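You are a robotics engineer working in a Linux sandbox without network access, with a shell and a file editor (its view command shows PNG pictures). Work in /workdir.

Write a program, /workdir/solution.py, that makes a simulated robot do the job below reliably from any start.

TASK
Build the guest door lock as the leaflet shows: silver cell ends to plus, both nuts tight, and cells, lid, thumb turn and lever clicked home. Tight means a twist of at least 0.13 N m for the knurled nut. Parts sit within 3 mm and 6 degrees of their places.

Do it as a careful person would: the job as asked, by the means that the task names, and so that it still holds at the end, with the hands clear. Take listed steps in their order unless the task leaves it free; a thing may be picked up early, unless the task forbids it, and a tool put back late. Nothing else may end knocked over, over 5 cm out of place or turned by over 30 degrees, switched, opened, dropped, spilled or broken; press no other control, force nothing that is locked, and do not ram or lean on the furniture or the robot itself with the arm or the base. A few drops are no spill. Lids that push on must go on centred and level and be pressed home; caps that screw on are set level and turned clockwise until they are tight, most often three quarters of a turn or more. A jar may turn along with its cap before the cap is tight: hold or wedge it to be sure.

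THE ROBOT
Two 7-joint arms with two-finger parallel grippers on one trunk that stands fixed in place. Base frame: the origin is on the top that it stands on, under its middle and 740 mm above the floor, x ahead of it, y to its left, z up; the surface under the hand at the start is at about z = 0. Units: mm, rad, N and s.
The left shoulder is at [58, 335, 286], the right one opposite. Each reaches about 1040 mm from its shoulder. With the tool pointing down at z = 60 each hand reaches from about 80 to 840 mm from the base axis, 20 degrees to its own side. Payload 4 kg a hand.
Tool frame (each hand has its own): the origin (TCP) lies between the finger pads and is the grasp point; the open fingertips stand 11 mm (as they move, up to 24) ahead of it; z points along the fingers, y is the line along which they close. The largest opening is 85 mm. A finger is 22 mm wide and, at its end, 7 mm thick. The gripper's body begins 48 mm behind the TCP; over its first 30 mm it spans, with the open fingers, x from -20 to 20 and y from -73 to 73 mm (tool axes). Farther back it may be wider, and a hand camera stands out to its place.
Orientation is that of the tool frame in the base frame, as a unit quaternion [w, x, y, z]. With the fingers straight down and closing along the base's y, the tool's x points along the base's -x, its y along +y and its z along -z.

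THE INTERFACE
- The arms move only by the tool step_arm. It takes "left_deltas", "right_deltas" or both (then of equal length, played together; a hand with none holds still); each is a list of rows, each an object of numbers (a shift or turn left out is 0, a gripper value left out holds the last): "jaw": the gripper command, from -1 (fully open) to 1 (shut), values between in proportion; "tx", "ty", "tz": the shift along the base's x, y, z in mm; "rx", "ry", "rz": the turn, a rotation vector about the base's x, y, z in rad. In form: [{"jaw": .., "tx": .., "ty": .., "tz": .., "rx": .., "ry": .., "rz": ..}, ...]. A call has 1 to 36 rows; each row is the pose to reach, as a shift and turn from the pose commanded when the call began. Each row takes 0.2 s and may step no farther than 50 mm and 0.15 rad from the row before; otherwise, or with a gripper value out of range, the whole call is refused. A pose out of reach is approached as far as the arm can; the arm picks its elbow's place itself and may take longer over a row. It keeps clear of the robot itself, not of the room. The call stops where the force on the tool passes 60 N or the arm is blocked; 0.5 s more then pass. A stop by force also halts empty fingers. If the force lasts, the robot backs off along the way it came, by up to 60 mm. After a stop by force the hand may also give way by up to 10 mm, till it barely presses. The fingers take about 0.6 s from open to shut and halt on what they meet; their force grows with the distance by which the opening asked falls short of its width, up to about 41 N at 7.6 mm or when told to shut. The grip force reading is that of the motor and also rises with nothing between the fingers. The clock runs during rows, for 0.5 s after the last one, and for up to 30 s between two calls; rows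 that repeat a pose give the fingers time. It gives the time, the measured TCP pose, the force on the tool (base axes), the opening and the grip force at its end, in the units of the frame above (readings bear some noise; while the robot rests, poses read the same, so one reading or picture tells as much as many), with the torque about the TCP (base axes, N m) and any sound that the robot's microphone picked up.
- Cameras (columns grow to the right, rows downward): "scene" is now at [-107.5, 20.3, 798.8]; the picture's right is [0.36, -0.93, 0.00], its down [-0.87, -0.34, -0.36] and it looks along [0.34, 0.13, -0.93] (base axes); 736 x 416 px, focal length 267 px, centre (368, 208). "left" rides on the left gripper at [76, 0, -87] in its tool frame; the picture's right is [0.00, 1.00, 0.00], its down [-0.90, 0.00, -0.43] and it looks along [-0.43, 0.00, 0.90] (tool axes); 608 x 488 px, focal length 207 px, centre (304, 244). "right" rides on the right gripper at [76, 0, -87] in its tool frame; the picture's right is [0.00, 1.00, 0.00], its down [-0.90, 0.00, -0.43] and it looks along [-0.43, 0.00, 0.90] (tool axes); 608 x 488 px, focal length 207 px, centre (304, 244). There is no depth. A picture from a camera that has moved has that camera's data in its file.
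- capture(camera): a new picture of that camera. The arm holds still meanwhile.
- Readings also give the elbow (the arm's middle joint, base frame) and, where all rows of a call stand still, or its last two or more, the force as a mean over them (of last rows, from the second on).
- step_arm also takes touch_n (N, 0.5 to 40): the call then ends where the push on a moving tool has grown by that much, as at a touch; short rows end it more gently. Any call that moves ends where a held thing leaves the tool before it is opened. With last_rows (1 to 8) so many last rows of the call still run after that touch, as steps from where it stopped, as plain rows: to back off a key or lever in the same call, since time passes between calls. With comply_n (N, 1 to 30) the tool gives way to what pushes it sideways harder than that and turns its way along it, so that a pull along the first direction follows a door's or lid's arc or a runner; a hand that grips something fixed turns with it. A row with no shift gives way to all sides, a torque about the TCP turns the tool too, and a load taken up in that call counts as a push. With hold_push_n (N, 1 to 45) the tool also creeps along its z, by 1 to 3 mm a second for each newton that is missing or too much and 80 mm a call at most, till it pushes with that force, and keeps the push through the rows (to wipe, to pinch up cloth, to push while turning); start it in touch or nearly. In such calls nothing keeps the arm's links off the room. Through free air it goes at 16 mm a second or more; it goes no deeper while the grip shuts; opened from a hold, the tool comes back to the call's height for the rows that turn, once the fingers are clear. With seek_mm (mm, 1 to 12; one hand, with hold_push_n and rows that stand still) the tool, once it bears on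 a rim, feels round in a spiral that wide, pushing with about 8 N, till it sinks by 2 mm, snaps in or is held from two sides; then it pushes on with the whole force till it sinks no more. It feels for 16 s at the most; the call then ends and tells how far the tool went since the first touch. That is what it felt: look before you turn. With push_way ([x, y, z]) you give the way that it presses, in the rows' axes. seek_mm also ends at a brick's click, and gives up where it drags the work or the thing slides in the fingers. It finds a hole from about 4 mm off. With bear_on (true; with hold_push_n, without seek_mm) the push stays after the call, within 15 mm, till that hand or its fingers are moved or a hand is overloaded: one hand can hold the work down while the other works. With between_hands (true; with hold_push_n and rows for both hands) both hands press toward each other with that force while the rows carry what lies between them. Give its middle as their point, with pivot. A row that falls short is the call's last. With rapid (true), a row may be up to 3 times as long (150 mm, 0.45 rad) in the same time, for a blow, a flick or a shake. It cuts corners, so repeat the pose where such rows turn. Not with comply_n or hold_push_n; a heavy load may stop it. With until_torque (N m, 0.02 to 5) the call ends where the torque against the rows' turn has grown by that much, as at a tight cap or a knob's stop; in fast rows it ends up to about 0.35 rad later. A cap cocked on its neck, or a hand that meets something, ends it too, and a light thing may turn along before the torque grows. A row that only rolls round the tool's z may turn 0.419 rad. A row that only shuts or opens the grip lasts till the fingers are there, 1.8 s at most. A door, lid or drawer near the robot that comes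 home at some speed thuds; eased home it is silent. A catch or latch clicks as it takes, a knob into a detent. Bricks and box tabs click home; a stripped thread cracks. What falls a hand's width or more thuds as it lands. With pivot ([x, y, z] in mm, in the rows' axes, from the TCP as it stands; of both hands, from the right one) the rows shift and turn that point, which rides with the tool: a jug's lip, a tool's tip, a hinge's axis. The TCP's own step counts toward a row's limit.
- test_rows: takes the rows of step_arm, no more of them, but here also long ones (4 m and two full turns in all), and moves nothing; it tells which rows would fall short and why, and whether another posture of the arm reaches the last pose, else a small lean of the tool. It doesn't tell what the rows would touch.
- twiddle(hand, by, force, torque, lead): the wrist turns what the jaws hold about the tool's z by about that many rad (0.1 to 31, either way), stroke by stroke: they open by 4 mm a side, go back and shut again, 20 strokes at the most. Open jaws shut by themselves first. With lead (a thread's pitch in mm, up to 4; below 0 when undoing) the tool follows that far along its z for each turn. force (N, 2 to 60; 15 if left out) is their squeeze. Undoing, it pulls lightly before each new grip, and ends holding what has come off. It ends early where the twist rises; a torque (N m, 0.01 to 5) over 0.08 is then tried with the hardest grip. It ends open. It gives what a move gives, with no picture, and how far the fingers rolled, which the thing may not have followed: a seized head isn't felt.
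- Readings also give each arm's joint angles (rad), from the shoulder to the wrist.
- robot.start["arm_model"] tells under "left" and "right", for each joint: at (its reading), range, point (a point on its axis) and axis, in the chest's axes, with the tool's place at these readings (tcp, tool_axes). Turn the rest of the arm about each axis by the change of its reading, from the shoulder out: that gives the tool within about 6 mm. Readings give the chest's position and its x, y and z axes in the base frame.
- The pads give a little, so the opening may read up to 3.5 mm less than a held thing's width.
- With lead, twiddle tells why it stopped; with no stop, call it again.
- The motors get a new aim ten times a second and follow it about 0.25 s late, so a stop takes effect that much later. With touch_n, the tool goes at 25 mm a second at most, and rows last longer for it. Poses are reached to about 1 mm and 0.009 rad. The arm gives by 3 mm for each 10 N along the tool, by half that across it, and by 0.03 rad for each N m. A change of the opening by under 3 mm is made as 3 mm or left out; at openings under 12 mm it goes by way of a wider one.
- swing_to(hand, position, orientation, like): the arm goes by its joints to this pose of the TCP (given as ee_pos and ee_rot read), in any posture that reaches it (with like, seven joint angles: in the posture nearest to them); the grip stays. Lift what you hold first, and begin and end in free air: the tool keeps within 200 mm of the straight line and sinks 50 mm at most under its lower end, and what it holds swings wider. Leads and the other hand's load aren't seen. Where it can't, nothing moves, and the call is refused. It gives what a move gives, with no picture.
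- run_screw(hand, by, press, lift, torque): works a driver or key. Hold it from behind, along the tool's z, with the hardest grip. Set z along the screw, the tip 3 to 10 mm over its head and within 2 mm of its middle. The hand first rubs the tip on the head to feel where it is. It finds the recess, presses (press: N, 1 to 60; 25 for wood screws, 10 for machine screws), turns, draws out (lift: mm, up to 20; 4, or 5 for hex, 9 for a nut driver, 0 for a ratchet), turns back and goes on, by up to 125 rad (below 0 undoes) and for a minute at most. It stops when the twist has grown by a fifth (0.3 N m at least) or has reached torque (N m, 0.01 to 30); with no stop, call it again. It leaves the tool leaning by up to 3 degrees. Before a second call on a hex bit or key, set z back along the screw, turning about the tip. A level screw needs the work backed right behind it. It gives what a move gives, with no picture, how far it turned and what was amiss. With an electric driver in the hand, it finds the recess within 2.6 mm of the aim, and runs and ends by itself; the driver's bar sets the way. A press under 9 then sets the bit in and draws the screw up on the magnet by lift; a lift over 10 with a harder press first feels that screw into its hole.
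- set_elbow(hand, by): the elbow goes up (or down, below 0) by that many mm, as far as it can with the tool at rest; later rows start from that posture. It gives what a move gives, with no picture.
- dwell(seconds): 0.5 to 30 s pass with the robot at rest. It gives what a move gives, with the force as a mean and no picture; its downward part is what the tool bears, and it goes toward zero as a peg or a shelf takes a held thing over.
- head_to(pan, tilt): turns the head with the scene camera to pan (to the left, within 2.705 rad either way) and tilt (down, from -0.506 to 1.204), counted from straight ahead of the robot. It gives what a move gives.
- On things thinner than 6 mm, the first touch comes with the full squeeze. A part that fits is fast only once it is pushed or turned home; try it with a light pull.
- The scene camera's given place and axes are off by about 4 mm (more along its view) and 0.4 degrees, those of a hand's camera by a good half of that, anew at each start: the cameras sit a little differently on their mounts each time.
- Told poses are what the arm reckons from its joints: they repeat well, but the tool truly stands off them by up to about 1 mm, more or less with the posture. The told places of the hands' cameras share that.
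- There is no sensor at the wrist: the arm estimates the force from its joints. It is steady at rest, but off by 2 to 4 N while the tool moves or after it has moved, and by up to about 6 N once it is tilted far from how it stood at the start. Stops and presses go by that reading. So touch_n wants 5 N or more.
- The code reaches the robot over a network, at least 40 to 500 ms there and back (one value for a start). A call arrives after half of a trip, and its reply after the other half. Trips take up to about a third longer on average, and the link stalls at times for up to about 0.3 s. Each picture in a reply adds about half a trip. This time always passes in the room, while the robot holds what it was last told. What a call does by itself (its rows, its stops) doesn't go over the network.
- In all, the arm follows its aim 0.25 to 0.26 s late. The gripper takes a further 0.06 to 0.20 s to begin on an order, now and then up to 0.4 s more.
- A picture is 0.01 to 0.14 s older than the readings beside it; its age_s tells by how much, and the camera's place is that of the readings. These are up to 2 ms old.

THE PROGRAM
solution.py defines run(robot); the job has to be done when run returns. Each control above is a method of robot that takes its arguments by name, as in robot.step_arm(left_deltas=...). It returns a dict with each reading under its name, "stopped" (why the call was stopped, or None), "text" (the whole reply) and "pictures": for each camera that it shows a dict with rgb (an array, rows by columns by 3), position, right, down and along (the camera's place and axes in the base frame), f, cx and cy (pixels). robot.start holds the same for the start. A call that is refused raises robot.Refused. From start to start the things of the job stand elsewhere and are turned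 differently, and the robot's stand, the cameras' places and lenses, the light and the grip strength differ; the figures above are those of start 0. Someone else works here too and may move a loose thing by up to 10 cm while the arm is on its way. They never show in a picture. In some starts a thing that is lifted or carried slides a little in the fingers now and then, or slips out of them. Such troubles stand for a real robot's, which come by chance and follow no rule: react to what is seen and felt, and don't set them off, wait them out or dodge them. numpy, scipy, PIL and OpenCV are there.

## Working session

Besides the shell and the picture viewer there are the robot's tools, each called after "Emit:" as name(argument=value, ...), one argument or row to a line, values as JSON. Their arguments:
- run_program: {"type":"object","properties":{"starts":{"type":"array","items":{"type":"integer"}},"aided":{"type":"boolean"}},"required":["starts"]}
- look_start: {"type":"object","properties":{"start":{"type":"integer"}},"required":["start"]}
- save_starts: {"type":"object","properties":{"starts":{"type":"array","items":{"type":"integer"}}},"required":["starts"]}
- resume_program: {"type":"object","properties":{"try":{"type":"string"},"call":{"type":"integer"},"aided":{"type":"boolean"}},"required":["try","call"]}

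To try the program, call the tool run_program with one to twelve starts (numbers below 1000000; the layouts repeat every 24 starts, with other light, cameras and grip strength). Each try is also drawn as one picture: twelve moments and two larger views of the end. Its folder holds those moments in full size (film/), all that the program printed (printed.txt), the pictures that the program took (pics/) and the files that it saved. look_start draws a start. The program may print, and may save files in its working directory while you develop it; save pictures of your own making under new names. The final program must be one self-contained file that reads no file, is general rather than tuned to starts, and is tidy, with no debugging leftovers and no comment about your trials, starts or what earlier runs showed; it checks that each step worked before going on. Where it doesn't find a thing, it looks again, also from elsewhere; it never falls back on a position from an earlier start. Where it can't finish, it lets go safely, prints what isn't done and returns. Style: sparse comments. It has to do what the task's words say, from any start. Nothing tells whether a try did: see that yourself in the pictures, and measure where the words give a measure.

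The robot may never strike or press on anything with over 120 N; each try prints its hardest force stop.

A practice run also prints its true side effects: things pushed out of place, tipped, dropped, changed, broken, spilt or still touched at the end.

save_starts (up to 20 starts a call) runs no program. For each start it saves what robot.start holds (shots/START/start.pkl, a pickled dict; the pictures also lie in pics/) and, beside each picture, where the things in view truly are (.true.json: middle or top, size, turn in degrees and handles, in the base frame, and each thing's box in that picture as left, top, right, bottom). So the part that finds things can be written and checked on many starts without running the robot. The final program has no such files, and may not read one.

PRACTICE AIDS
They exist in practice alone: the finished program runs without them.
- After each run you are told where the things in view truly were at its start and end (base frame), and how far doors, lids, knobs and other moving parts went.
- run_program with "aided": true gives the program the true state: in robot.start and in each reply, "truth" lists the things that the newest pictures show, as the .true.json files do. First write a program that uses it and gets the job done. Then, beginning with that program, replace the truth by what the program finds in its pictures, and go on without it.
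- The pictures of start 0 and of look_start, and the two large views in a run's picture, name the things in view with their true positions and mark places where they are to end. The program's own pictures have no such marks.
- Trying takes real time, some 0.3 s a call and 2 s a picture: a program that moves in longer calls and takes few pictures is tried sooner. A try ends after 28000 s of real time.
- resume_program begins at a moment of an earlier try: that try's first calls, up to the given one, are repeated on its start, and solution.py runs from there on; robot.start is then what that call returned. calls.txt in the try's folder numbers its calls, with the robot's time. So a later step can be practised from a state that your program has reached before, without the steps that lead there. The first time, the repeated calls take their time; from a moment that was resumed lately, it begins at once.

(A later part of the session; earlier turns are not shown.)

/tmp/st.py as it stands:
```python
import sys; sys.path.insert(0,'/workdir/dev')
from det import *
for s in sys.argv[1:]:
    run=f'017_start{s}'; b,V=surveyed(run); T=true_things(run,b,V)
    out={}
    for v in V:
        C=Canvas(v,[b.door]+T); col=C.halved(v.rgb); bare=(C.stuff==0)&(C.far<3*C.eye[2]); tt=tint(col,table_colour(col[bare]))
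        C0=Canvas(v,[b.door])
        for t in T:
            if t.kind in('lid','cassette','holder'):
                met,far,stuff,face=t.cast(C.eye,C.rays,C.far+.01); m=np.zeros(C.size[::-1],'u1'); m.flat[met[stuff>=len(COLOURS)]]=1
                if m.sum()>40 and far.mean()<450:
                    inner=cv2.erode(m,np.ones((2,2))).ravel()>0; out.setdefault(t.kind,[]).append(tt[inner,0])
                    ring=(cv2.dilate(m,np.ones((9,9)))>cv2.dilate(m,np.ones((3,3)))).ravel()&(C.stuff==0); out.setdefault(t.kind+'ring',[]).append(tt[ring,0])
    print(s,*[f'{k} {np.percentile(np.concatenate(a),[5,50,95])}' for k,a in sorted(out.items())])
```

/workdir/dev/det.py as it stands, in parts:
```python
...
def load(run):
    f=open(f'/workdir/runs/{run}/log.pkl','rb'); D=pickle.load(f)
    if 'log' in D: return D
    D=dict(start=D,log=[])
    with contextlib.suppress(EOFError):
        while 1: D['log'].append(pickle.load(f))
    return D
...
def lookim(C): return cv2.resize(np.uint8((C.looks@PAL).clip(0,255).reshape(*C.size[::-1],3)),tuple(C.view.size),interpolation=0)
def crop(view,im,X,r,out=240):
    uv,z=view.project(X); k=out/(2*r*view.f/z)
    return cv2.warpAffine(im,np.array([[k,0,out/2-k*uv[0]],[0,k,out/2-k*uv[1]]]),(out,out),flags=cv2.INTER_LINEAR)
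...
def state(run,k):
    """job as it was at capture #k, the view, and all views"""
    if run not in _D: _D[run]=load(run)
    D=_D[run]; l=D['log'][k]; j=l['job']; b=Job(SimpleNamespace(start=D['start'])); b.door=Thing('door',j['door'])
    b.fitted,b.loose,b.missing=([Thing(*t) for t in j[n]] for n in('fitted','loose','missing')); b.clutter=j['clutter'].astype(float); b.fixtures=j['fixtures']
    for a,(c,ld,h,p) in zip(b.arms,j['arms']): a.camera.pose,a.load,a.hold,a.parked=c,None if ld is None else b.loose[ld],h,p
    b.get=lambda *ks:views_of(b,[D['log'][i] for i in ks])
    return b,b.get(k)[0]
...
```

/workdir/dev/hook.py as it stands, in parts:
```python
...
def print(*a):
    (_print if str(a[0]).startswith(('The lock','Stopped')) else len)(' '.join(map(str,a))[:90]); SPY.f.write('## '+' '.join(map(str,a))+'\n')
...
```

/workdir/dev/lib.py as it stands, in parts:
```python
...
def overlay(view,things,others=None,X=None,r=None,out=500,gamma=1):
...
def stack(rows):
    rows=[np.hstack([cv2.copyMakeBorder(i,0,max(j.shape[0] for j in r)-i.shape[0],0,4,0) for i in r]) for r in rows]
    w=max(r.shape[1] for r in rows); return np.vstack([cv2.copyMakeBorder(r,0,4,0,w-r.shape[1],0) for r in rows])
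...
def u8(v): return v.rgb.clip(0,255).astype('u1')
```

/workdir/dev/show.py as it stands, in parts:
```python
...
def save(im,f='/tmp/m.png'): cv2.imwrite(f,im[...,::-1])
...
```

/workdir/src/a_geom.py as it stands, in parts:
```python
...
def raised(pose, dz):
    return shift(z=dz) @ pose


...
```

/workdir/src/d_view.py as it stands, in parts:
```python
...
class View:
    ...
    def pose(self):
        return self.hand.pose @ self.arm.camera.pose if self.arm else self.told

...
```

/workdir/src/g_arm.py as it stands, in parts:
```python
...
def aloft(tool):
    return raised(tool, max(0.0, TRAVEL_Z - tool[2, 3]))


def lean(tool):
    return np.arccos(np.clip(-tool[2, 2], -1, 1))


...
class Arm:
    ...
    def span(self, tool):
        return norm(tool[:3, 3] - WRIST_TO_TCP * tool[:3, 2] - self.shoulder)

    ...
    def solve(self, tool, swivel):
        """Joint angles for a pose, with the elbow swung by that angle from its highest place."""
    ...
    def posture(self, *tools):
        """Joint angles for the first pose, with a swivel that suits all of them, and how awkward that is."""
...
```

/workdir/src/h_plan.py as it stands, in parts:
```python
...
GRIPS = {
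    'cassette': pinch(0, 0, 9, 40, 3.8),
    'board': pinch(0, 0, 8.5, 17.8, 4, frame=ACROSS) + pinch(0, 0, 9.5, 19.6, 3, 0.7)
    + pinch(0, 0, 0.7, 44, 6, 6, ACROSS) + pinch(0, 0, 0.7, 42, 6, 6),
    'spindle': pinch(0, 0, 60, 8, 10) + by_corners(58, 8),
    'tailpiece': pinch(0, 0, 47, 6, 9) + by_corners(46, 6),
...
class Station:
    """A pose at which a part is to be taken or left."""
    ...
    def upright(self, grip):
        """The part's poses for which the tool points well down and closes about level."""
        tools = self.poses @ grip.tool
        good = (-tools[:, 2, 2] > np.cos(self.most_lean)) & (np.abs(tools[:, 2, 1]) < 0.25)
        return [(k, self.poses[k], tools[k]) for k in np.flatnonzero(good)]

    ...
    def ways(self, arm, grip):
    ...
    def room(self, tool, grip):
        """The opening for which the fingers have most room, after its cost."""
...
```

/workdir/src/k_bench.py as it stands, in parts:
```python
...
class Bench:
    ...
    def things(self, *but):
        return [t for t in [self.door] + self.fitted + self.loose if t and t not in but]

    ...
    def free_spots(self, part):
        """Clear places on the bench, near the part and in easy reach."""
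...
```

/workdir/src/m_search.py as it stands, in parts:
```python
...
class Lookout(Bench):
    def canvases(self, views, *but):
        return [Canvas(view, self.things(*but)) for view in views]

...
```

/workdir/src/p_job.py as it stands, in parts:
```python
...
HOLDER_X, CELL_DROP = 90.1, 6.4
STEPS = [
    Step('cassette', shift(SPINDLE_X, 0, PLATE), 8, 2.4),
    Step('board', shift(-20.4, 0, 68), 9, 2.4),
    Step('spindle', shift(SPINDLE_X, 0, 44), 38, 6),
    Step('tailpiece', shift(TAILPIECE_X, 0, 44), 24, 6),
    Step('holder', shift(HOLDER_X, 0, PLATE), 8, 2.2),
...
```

```bash
cd /workdir/dev; ./p <<'EOF'
from det import *
R=[]
b,v=state('023_start216',65); X=np.array([274,-149.5,7]); c,=b.canvases([v],*[t for t in b.loose if t.kind=='nut'])
R.append([cv2.resize(u8(v),None,fx=.7,fy=.7),crop(v,u8(v),X,40,340),crop(v,lookim(c),X,40,340)])
b,v=state('023_start225',79); X=np.array([45,-422,7]); c,=b.canvases([v],*[t for t in b.loose if t.kind=='nut'])
R.append([cv2.resize(u8(v),None,fx=.7,fy=.7),crop(v,u8(v),X,40,340),crop(v,lookim(c),X,40,340)])
b,v=state('023_start222',39); X=np.array([295,-330,75])
R.append([overlay(v,b.fitted[-1:]+[b.arms[1].load],b.things(),X,70,420),crop(b.get(36)[0],u8(b.get(36)[0]),X,70,420),crop(b.get(37)[0],u8(b.get(37)[0]),X,70,420)])
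save(stack(R))
EOF
```

```text
(no output)
```

View /tmp/m.png

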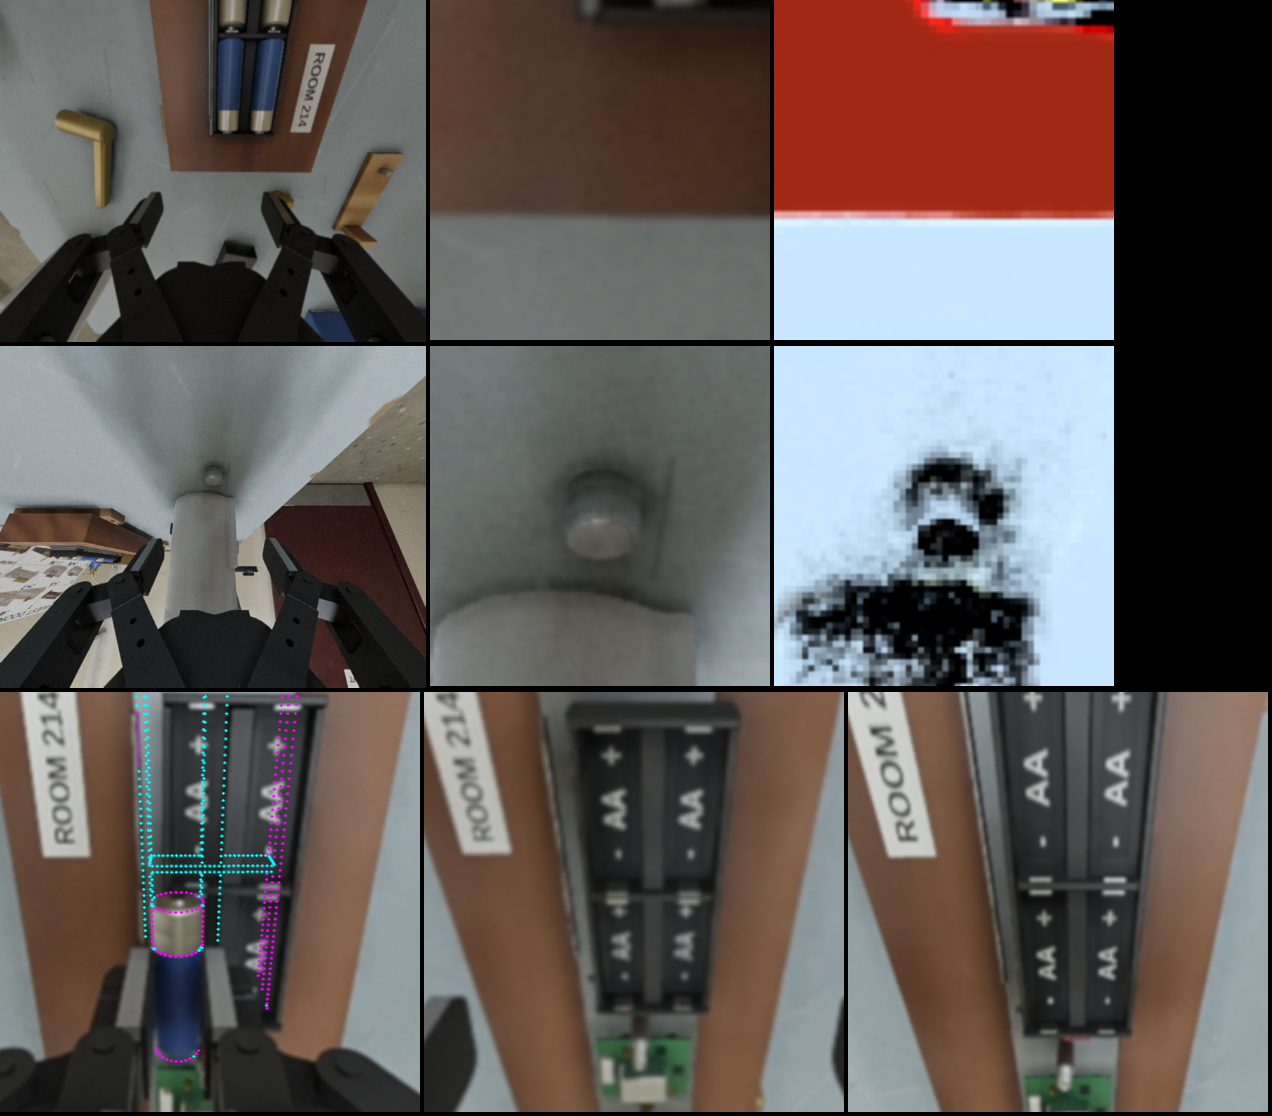

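```bash
cd /workdir/dev; python3 st.py 023,021 "seated,in hand,confirm"; grep -h "seated" ../runs/023*/trace.txt | awk '{for(i=1;i<=NF;i++) if($i=="support") print $(i+1)}' | sort -n | head -20 | tr '\n' ' '; grep -h "heights" ../runs/023*/trace.txt ../runs/021*/trace.txt | sed 's/  */ /g' | awk 'length($0)>0' | python3 -c "
import sys,re
for l in sys.stdin:
    g=re.findall(r'\[(.*?)\]',l); a=[float(x) for x in g[1].split()]; h=g[0].split()
    if max(map(abs,a))>2 or len(h)>2: print(l.strip()[:150])
"; cat plans.py
```

```text
confirm cassette 18 med [ 1.4   0.8   0.66  0.01 -0.2   0.15  0.55] mad [0.06 0.04 0.04 0.02 0.75 0.52 0.23] minq 1.14
confirm spindle 17 med [ 1.62  0.91  0.73  0.01  0.   -0.1   0.5 ] mad [0.06 0.03 0.03 0.   0.45 0.75 0.3 ] minq 1.40
confirm tailpiece 17 med [ 1.65  0.92  0.74  0.    0.   -0.1   0.5 ] mad [0.05 0.02 0.05 0.   0.45 0.6  0.3 ] minq 1.52
confirm holder 31 med [ 1.57  0.9   0.67  0.01 -0.1  -0.1   0.5 ] mad [0.06 0.03 0.06 0.01 0.75 0.75 0.15] minq 1.39
confirm cover 24 med [ 1.79  0.96  0.85  0.01  0.1  -0.1   0.25] mad [0.07 0.02 0.05 0.01 0.45 0.45 0.38] minq -0.99
confirm thumb 11 med [1.44 0.85 0.63 0.   0.3  0.2  0.3 ] mad [0.05 0.06 0.06 0.   0.9  0.9  0.  ] minq 1.37
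confirm lever 17 med [ 1.56  0.92  0.65  0.01  0.8  -0.3  -0.3 ] mad [0.06 0.04 0.06 0.01 0.9  0.75 0.45] minq 1.05
confirm nut 80 med [ 1.18  0.72  0.48  0.01 -0.05  0.5   0.4 ] mad [0.2  0.1  0.15 0.01 0.98 1.05 0.15] minq -0.49
confirm board 15 med [1.55 0.76 0.79 0.01 0.   0.   1.  ] mad [0.11 0.03 0.09 0.01 0.45 0.6  0.3 ] minq 1.14
confirm cell 73 med [ 1.46  0.9   0.65  0.06  0.1  -0.8   0.3 ] mad [0.14 0.02 0.09 0.04 0.9  1.05 0.15] minq 1.05
confirm lid 9 med [1.72 0.95 0.82 0.01 0.2  0.1  0.3 ] mad [0.03 0.02 0.07 0.01 0.15 0.45 0.3 ] minq 1.66
in hand cassette 17 med [-0.5  0.   0.2 -0.  -0.1 -0.   0.6  0.6 -0.1 -0.1  1. ] mad [0.2 0.  0.3 0.1 0.1 0.2 0.  0.  0.5 0.6 0.3] minq 0.50
in hand spindle 17 med [-0.3 -0.   0.1  0.  -0.2  0.   0.6  0.7  0.1 -0.4  0.4] mad [0.2 0.  0.4 0.1 0.2 0.  0.1 0.1 0.6 0.6 0.8] minq 0.46
in hand tailpiece 17 med [ 0.5  0.   0.1  0.   0.1  0.   0.7  0.7 -0.1 -0.2  0.6] mad [0.5 0.1 0.2 0.1 0.1 0.  0.  0.  0.6 0.6 0.8] minq 0.60
in hand holder 17 med [-0.  -0.   0.1  0.   0.2  0.1  0.5  0.5 -0.1  0.5  1. ] mad [0.4 0.1 0.5 0.2 0.4 0.2 0.1 0.1 0.3 0.9 1. ] minq 0.26
in hand cover 25 med [-0.1  0.   0.  -0.   0.1  0.   0.6  0.7  0.1  0.   0.5] mad [0.2 0.  0.4 0.1 0.2 0.1 0.1 0.1 0.3 0.6 1. ] minq 0.16
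in hand thumb 10 med [ 0.2 -0.  -0.1  0.  -0.   0.   0.5  0.5  0.1 -0.2  0.2] mad [0.2 0.2 0.2 0.1 0.  0.1 0.1 0.1 0.4 0.7 0.6] minq 0.35
in hand lever 20 med [-0.1  0.   0.   0.  -0.   0.   0.6  0.6  0.4  0.2  2.2] mad [0.5 0.1 0.6 0.1 0.1 0.2 0.1 0.  1.3 0.4 2.6] minq 0.32
in hand nut 72 med [-0.2  0.  -0.1  0.  -0.   0.   0.5  0.6  0.1  0.1  0.6] mad [0.5 0.1 0.3 0.  0.  0.  0.1 0.1 0.5 0.6 0.8] minq 0.08
in hand board 13 med [-0.3 -0.   0.1  0.   0.  -0.   0.6  0.6  0.  -0.4  0.6] mad [0.3 0.1 0.3 0.1 0.1 0.1 0.1 0.  0.3 0.4 0.8] minq 0.34
in hand cell 70 med [-0.1 -0.   0.1  0.   0.  -0.   0.7  0.7  0.  -1.1  0.4] mad [0.3 0.1 0.2 0.  0.1 0.2 0.1 0.1 0.4 0.4 0.6] minq 0.43
in hand lid 8 med [-0.  -0.   0.2 -0.1  0.1  0.   0.7  0.7 -0.2  0.3  1. ] mad [0.3 0.1 0.4 0.1 0.1 0.1 0.2 0.1 0.3 0.6 0.5] minq 0.51
seated cassette 17 med [ 0.2  0.4  1.2  1.9  1.5  0.   0.7 -0.1  0.8  0.7] mad [0.3 0.3 0.7 1.2 0.8 0.6 0.  0.2 0.2 0.3] minq 0.61
seated spindle 17 med [ 0.1  0.2  0.   0.1 -0.3  0.5  0.5 -0.1  0.8  0.7] mad [0.2 0.5 0.1 1.2 0.3 0.8 0.1 0.2 0.2 0.3] minq 0.37
seated tailpiece 17 med [ 0.1 -0.4  0.  -0.8  0.1  0.2  0.6 -0.1  0.8  0.7] mad [0.2 0.4 0.1 1.3 0.3 0.6 0.  0.2 0.2 0.3] minq 0.45
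seated holder 16 med [ 0.2 -0.1 -0.3  0.2  0.  -0.   0.6  0.   0.4  0.9] mad [0.3 0.2 0.5 0.7 1.3 0.4 0.1 0.3 0.3 0.3] minq 0.33
seated cover 20 med [-0.3 -0.1  0.6 -0.1 -0.2  0.   0.9  0.   0.4  0.6] mad [0.6 0.5 0.2 0.4 0.2 0.1 0.  0.3 0.6 0.3] minq 0.69
seated lever 6 med [-0.1  2.  -3.3 -0.2 -0.1 -0.6  0.4  0.9  0.7  0.3] mad [0.2 0.8 6.7 2.3 0.2 0.3 0.1 0.2 0.4 0.3] minq 0.35
seated thumb 6 med [ 0.   0.1 -0.2  0.2  0.4  0.1  0.6  0.1  0.9  2.4] mad [0.8 0.1 0.3 0.2 1.5 0.2 0.1 0.2 0.2 0.2] minq 0.48
seated board 12 med [ 0.1 -0.4 -0.1 -0.1  0.2 -0.1  0.8 -0.5 -0.3  1.4] mad [0.8 0.1 0.3 0.3 0.4 0.2 0.1 0.7 0.7 0.3] minq 0.68
seated cell 45 med [-0.4  0.   6.4  0.  -0.3  0.2  0.8  0.  -0.5  6.9] mad [0.2 0.3 0.8 0.  3.8 0.5 0.1 0.3 0.5 0.3] minq 0.61
seated lid 2 med [0.2 0.1 1.  0.1 0.2 0.1 0.6 0.2 0.3 1.6] mad [0.5 0.2 0.5 1.2 1.  0.1 0.1 0.  0.2 0.4] minq 0.51
seated nut 1 med [ 0.1 -0.2  1.4  0.8  2.1  0.   0.7 -0.1 -0.3  2.1] mad [0. 0. 0. 0. 0. 0. 0. 0. 0. 0.] minq 0.66
0.33 0.35 0.37 0.40 0.43 0.44 0.45 0.46 0.48 0.49 0.50 0.50 0.50 0.51 0.52 0.54 0.55 0.55 0.56 0.56 ## heights [ 0.37 -3.23] [-0.53 2.79] [ 1.8 0.4 -2.2]
## heights [0.19 0.79] [-5.96 5.87] [ 1.2 -2.1 3.4]
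## heights [-0.36 -2.06] [2.11 0.48] [1.5 0.3 0.3]
## heights [13.24 13.34 13.54 13.24 13.24 14.94 13.34 13.34 15.04 13.54 13.24 13.14 15.84 13.34 13.64 13.34] [ 1.89 -1.81] [-0.8 1.4 1.8]
## heights [13.58 13.88 13.38 14.98 13.38 13.78 15.38 13.58 15.08 14.98 13.38 13.68 15.38 15.78 13.58 13.78] [ 1.07 -2.49] [-0.2 1.3 2.4]
## heights [12.9 13.3 13.5 14.2 14.6 14.2 13.1 13.3 14.6 14.2 14.9 15.5 14.5 14. 13. 14.8] [ 1.28 -1.88] [0.6 1.5 3.2]
## heights [13.11 13.11 13.01 14.91 13.41 13.41 13.51 13.21 13.41 15.51 14.61 13.31 13.31 15.41 15.71 13.11] [ 1.19 -1.16] [0. 1.1 3.6]
## heights [12.68 12.98 13.98 12.98 14.18 13.08 13.08 14.48 12.88 13.38 14.98 14.58 13.48 13.08 14.58 14.78] [ 2.26 -0.79] [0.8 0.8 2.6]
## heights [13. 13. 14.8 15. 14.6 13.1 14.5 13.5 13.6 15.2 15.4 14.9 12.9 13. 15.7 14.8] [ 2.11 -1.27] [-0.9 0.2 3.4]
## heights [13.29 13.39 14.39 14.99 14.59 13.39 14.59 13.29 13.49 15.69 14.59 14.99 13.19 14.69 15.49 15.09] [ 1.7 -1.29] [0.3 0.3 2.9]
## heights [13.71 13.61 13.41 14.71 13.61 13.71 14.21 13.41 14.81 15.11 14.81 14.11 13.31 15.51 15.11 13.51] [ 0.87 -1.78] [-0.1 0. 1.2]
## heights [13.57 13.57 14.97 14.87 13.47 13.37 13.77 13.57 15.07 15.67 14.87 13.57 13.87 14.87 15.67 13.77] [ 1.18 -1.64] [-0.2 -0.1 2.5]
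## heights [13.34 13.44 14.34 13.44 13.24 13.24 13.54 13.14 15.44 14.94 13.44 13.34 14.94 15.94 13.34 13.34] [ 0.82 -0.9 ] [-0.4 -0.2 2.7]
## heights [12.45 12.55 14.25 12.55 12.95 14.15 12.95 12.65 14.55 13.45 12.65 14.15 14.95 12.85 13.25 12.65] [ 3.02 -1.97] [-2.1 -0.2 3.1]
## heights [13.43 13.33 13.23 13.43 15.33 13.23 13.43 13.03 13.63 13.23 15.33 15.33 15.23 13.23 13.23 14.73] [ 1.92 -1.62] [ 0.2 -0.2 3.1]
## heights [14.02 14.22 15.82 15.82 14.22 14.32 14.12 14.22 14.22 16.32 15.92 15.62 14.12 14.22 16.12 14.52] [ 2.63 -2.15] [-0.5 0.4 2.3]
## heights [14.36 14.66 16.76 15.86 16.06 14.46 14.36 14.26 16.56 16.26 16.66 15.96 14.76 14.36 14.66 16.06] [ 1.74 -2.35] [-1.1 0.9 3.9]
## heights [ 0.1 -0.9] [0.04 2.63] [-1.9 -0.3 -2.7]
## heights [7.77 7.77 7.77 7.77 4.67] [-0.55 -0.77] [ 1.2 -1.1 1.3]
## heights [ 0.33 -2.17] [0.01 3.15] [-0.5 -1.5 -2.1]
## heights [24.43 23.63 23.93 23.83 23.83 -5.17] [-1.85 0.54] [ 1.2 1.2 -5.4]
## heights [9.57 9.47 8.07 4.97] [-0.05 0.34] [ 0.1 -0.9 1.9]
## heights [5.33 4.23 5.33 5.43 6.83 8.33 5.43 6.53 6.93 6.83 6.73 4.03 4.03 4.73 5.13 6.83] [0.91 1.49] [-1.5 0.6 -1.6]
from det import *
import time
run=sys.argv[1]; b,V=surveyed(run); b.loose=true_things(run,b,V); b.reading=pickle.load(open(f'/workdir/runs/{run}/log.pkl','rb'))['start']
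b.missing=[]
S={s.kind:s for s in STEPS}
def tryplan(kind,up=None,yaw=0):
    p=[t for t in b.loose if t.kind==kind][0]; b.loose=[t for t in b.loose if t.kind!=kind or t is p]
    if up is not None: p.pose=flat(*b.free_spots(p)[0],0,yaw)@lying(kind,up)
    print(kind,up)
    for _ in range(4):
        t=time.time()
        try: part,how,ways=b.plan(S[kind])
        except Trouble as e: print('   ',e); return
        print('    %.1fs'%(time.time()-t),ways[0].grip.width,ways[-1].grip.width,np.round(tips(ways[0].grip.tool,ways[0].grip.width)[:3,3]),np.round(tips(ways[-1].grip.tool,ways[-1].grip.width)[:3,3]))
        if how!='detour': return
        p.pose=ways[1]; print('    up now',p.pose[2,:3],'drop %.1f'%apply(ways[-1].part,p.shape.skin)[:,2].min(),'tips %.2f'%angle_between(ways[-1].part,ways[1]))
tryplan('lever')
for up in RESTS['lever'][1:]: tryplan('lever',up,1)
for k in ('nut','thumb turn','spindle','tailpiece','board','cassette','holder','cover','lid'):
    for up in RESTS[k][k not in PINS:]: tryplan(k,up,1)
```

```bash
cd /workdir/dev; export OMP_NUM_THREADS=1; ./p <<'EOF'
from det import *
D=load('023_start224'); print(len(D['log']))
b,v=state('023_start224',len(D['log'])-1)
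step=STEPS[len(b.fitted)]; print(step.kind, b.door.pose[:3,3])
part=[t for t in b.loose if t.kind=='cell'][0]; print(part.middle)
seat=raised(b.door.pose@step.seat,CELL_DROP); print(seat[:3,3])
T=Station(b,part,seat,(4,),0.9); S=Station(b,part,part.pose,(14,7))
for a in b.arms:
    W=[w for g in GRIPS['cell'] for w in T.ways(a,g)]
    print(a.side,len(W),[(round(w.cost+w.grip.cost,1),w.grip.width,round(lean(w.tool),2),round(a.span(w.tool))) for w in sorted(W,key=lambda w:w.cost+w.grip.cost)[:8]])
    W=[w for g in GRIPS['cell'] for w in S.ways(a,g)]
    print(' src',a.side,len(W),[(round(w.cost+w.grip.cost,1),w.grip.width,round(lean(w.tool),2),round(a.span(w.tool))) for w in sorted(W,key=lambda w:w.cost+w.grip.cost)[:8]])
print(b.free_spots(part))
EOF
```

```text
53
cell [ 245.31 -300.28   -0.37]
[188.96 -21.04   6.86]
[ 234.23 -420.07   73.83]
left 0 []
 src left 456 [(np.float64(0.0), 14, np.float64(0.0), 378), (np.float64(0.0), 14, np.float64(0.0), 378), (np.float64(0.5), 14, np.float64(0.0), 378), (np.float64(0.5), 14, np.float64(0.0), 378), (np.float64(0.5), 14, np.float64(0.26), 349), (np.float64(0.5), 14, np.float64(0.26), 349), (np.float64(0.5), 14, np.float64(0.26), 419), (np.float64(0.6), 14, np.float64(0.26), 419)]
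right 0 []
 src right 434 [(np.float64(0.0), 14, np.float64(0.0), 339), (np.float64(0.5), 14, np.float64(0.0), 339), (np.float64(0.5), 14, np.float64(0.26), 417), (np.float64(0.6), 14, np.float64(0.0), 339), (np.float64(0.6), 14, np.float64(0.0), 335), (np.float64(0.6), 14, np.float64(0.0), 342), (np.float64(0.9), 14, np.float64(0.0), 339), (np.float64(0.9), 14, np.float64(0.26), 418)]
[array([187.5, -22.5]), array([137.5, 127.5]), array([412.5, -72.5]), array([412.5,  27.5]), array([437.5, 127.5]), array([242.5,  62.5])]
```

```bash
cd /workdir/dev; grep -h "plan cell" ../runs/020_start80/trace.txt ../runs/023_start224/trace.txt | cut -c1-150 | head -12; export OMP_NUM_THREADS=1; ./p <<'EOF'
from det import *
D=load('023_start224'); 
b,v=state('023_start224',len(D['log'])-1)
step=STEPS[len(b.fitted)]
part=[t for t in b.loose if t.kind=='cell'][0]
seat=raised(b.door.pose@step.seat,CELL_DROP)
T=Station(b,part,seat,(4,),0.9)
print(b.arms[1].limits.T, b.arms[1].shoulder)
for a in b.arms:
  seen=set()
  for g in GRIPS['cell']:
    for k,pose,tool in T.upright(g):
        key=(g.width,tuple(tool[:3,:3].round(1).flat))
        if key in seen: continue
        seen.add(key)
        if g.width==14: print(a.side,g.width,tool[:3,2],tool[:3,0],round(a.span(tool)),round(a.span(aloft(tool))),a.posture(aloft(tool),tool)[1],T.room(tool,g), a.solve(tool,0) if a.side=='right' else '')
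EOF
```

```text
## plan cell direct left 3.6 lean 0.26 0.26 28 [440.54 121.98  27.84] [ 255.81 -360.33  102.7 ] TRUE[0.6 1.7 0.8] yaw47.0 tilt0 z[0.0, 14.0]
## plan cell direct left 4.3 lean 0.26 0.26 28 [343.98 236.61  28.55] [ 255.81 -360.33  102.7 ] TRUE[-0.8  1.8  0. ] yaw153.0 tilt0 z[0.0, 14.0]
## plan cell detour left 9.3 lean 0.00 0.00 28 [  70.59 -160.5    28.68] [187.5  -22.5   28.97] TRUE[-0.6  0.5 -0.1] yaw101.0 tilt0 z[0.0, 14.0]
## plan cell direct left 6.1 lean 0.26 0.26 28 [187.5  -24.62  30.72] [ 233.81 -363.96  104.46] TRUE[ 0.5  2.5 -0.4] yaw90.0 tilt0 z[0.0, 14.0]
## plan cell detour right 13.8 lean 0.26 0.26 28 [170.93 225.12  27.94] [212.5  236.91  28.24] TRUE[-0.4 -0.7 -0.1] yaw-84.0 tilt0 z[0.0, 14.0]
## plan cell detour right 12.0 lean 0.00 0.00 28 [212.5  242.5   28.97] [212.5  242.5   28.97] TRUE[-0.5 -1.5 -0.4] yaw-90.0 tilt0 z[0.0, 14.0]
## plan cell direct right 8.8 lean 0.26 0.26 64 [478.08  89.03  27.53] [ 232.1  -366.08  101.79] TRUE[-0.7  1.9  0.2] yaw53.0 tilt24 z[-2.0, 16.0]
## plan cell detour right 8.7 lean 0.00 0.00 28 [218.79 299.94  28.41] [412.5  -82.5   28.97] TRUE[-1.8 -0.9  0.2] yaw-90.0 tilt27 z[-2.0, 16.0]
## plan cell direct left 6.2 lean 0.26 0.26 28 [412.5  -80.38  30.72] [ 233.81 -363.96  104.46] TRUE[ 0.5 -1.5 -0.4] yaw-90.0 tilt30 z[-2.0, 16.0]
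## plan cell direct left 7.6 lean 0.26 0.26 28 [ 404.55 -342.37   30.21] [ 233.81 -363.96  104.46] TRUE[ 1.4 -1.5  0.1] yaw-90.0 tilt51 z[-2.0, 17.0]
## plan cell direct right 9.8 lean 0.26 0.26 64 [ 411.   -245.07   27.46] [ 232.1  -366.08  101.79] TRUE[ 0.3 -1.9  0.2] yaw-89.0 tilt30 z[-2.0, 17.0]
## plan cell detour right 14.0 lean 0.00 0.00 64 [ 366.53 -249.58   23.33] [ 442.5 -362.5   23.9] TRUE[0.5 1.6 0.2] yaw106.0 tilt128 z[-2.0, 17.0]
[[-3.05 -2.2  -3.05  0.03 -3.05 -2.04 -3.05]
 [ 3.05  2.2   3.05  2.53  3.05  2.04  3.05]] [  60.1 -330.   285.9]
left 14 [-0.   -0.71 -0.71] [ 0.    0.71 -0.71] 545 563 0.0 (inf, None) 
left 14 [-0.   -0.71 -0.71] [-0.   -0.71  0.71] 545 563 0.0 (inf, None) 
left 14 [-0.   -0.5  -0.87] [ 0.    0.87 -0.5 ] 615 639 0.5395413790101462 (inf, None) 
left 14 [-0.   -0.5  -0.87] [-0.   -0.87  0.5 ] 615 639 0.0 (inf, None) 
left 14 [-0.   -0.26 -0.97] [ 0.    0.97 -0.26] 696 722 1.737207575876649 (inf, None) 
left 14 [-0.   -0.26 -0.97] [-0.   -0.97  0.26] 696 722 0.9534855455981301 (inf, None) 
left 14 [ 0.  0. -1.] [0. 1. 0.] 780 805 inf (inf, 18) 
left 14 [ 0.  0. -1.] [-0. -1. -0.] 780 805 inf (inf, 18) 
left 14 [ 0.    0.26 -0.97] [0.   0.97 0.26] 861 882 inf (inf, None) 
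left 14 [ 0.    0.26 -0.97] [-0.   -0.97 -0.26] 861 882 inf (inf, None) 
left 14 [ 0.    0.5  -0.87] [0.   0.87 0.5 ] 936 952 inf (inf, None) 
left 14 [ 0.    0.5  -0.87] [-0.   -0.87 -0.5 ] 936 952 inf (inf, None) 
left 14 [ 0.    0.71 -0.71] [0.   0.71 0.71] 1000 1010 inf (inf, None) 
left 14 [ 0.    0.71 -0.71] [-0.   -0.71 -0.71] 1000 1010 inf (inf, None) 
right 14 [-0.   -0.71 -0.71] [ 0.    0.71 -0.71] 228 268 inf (inf, None) [ 0.69  0.62  0.    2.58  0.93  0.75 -0.07]
right 14 [-0.   -0.71 -0.71] [-0.   -0.71  0.71] 228 268 inf (inf, None) [0.69 0.62 0.   2.58 0.93 0.75 3.08]
right 14 [-0.   -0.5  -0.87] [ 0.    0.87 -0.5 ] 207 270 inf (inf, None) [0.41 0.36 0.   2.65 0.98 0.59 0.21]
right 14 [-0.   -0.5  -0.87] [-0.   -0.87  0.5 ] 207 270 inf (inf, None) [ 0.41  0.36  0.    2.65  0.98  0.59 -2.93]
right 14 [-0.   -0.26 -0.97] [ 0.    0.97 -0.26] 209 283 inf (inf, None) [-0.03  0.18  0.    2.64  0.72  0.4   0.91]
right 14 [-0.   -0.26 -0.97] [-0.   -0.97  0.26] 209 283 inf (inf, None) [-0.03  0.18  0.    2.64  0.72  0.4  -2.23]
right 14 [ 0.  0. -1.] [0. 1. 0.] 233 305 inf (inf, 18) [-0.48  0.17 -0.    2.56 -0.    0.41  2.05]
right 14 [ 0.  0. -1.] [-0. -1. -0.] 233 305 inf (inf, 18) [-0.48  0.17 -0.    2.56 -0.    0.41 -1.09]
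right 14 [ 0.    0.26 -0.97] [0.   0.97 0.26] 273 333 0.7071027501305974 (inf, None) [-0.79  0.29  0.    2.44 -0.32  0.62  2.64]
right 14 [ 0.    0.26 -0.97] [-0.   -0.97 -0.26] 273 333 0.43256056918198593 (inf, None) [-0.79  0.29  0.    2.44 -0.32  0.62 -0.5 ]
right 14 [ 0.    0.5  -0.87] [0.   0.87 0.5 ] 320 364 0.6711213437842272 (inf, None) [-0.97  0.48 -0.    2.29 -0.38  0.86  2.86]
right 14 [ 0.    0.5  -0.87] [-0.   -0.87 -0.5 ] 320 364 0.0 (inf, None) [-0.97  0.48 -0.    2.29 -0.38  0.86 -0.28]
right 14 [ 0.    0.71 -0.71] [0.   0.71 0.71] 369 395 0.5341273568689012 (inf, None) [-1.08  0.68  0.    2.13 -0.39  1.09  2.97]
right 14 [ 0.    0.71 -0.71] [-0.   -0.71 -0.71] 369 395 0.0 (inf, None) [-1.08  0.68  0.    2.13 -0.39  1.09 -0.18]
```

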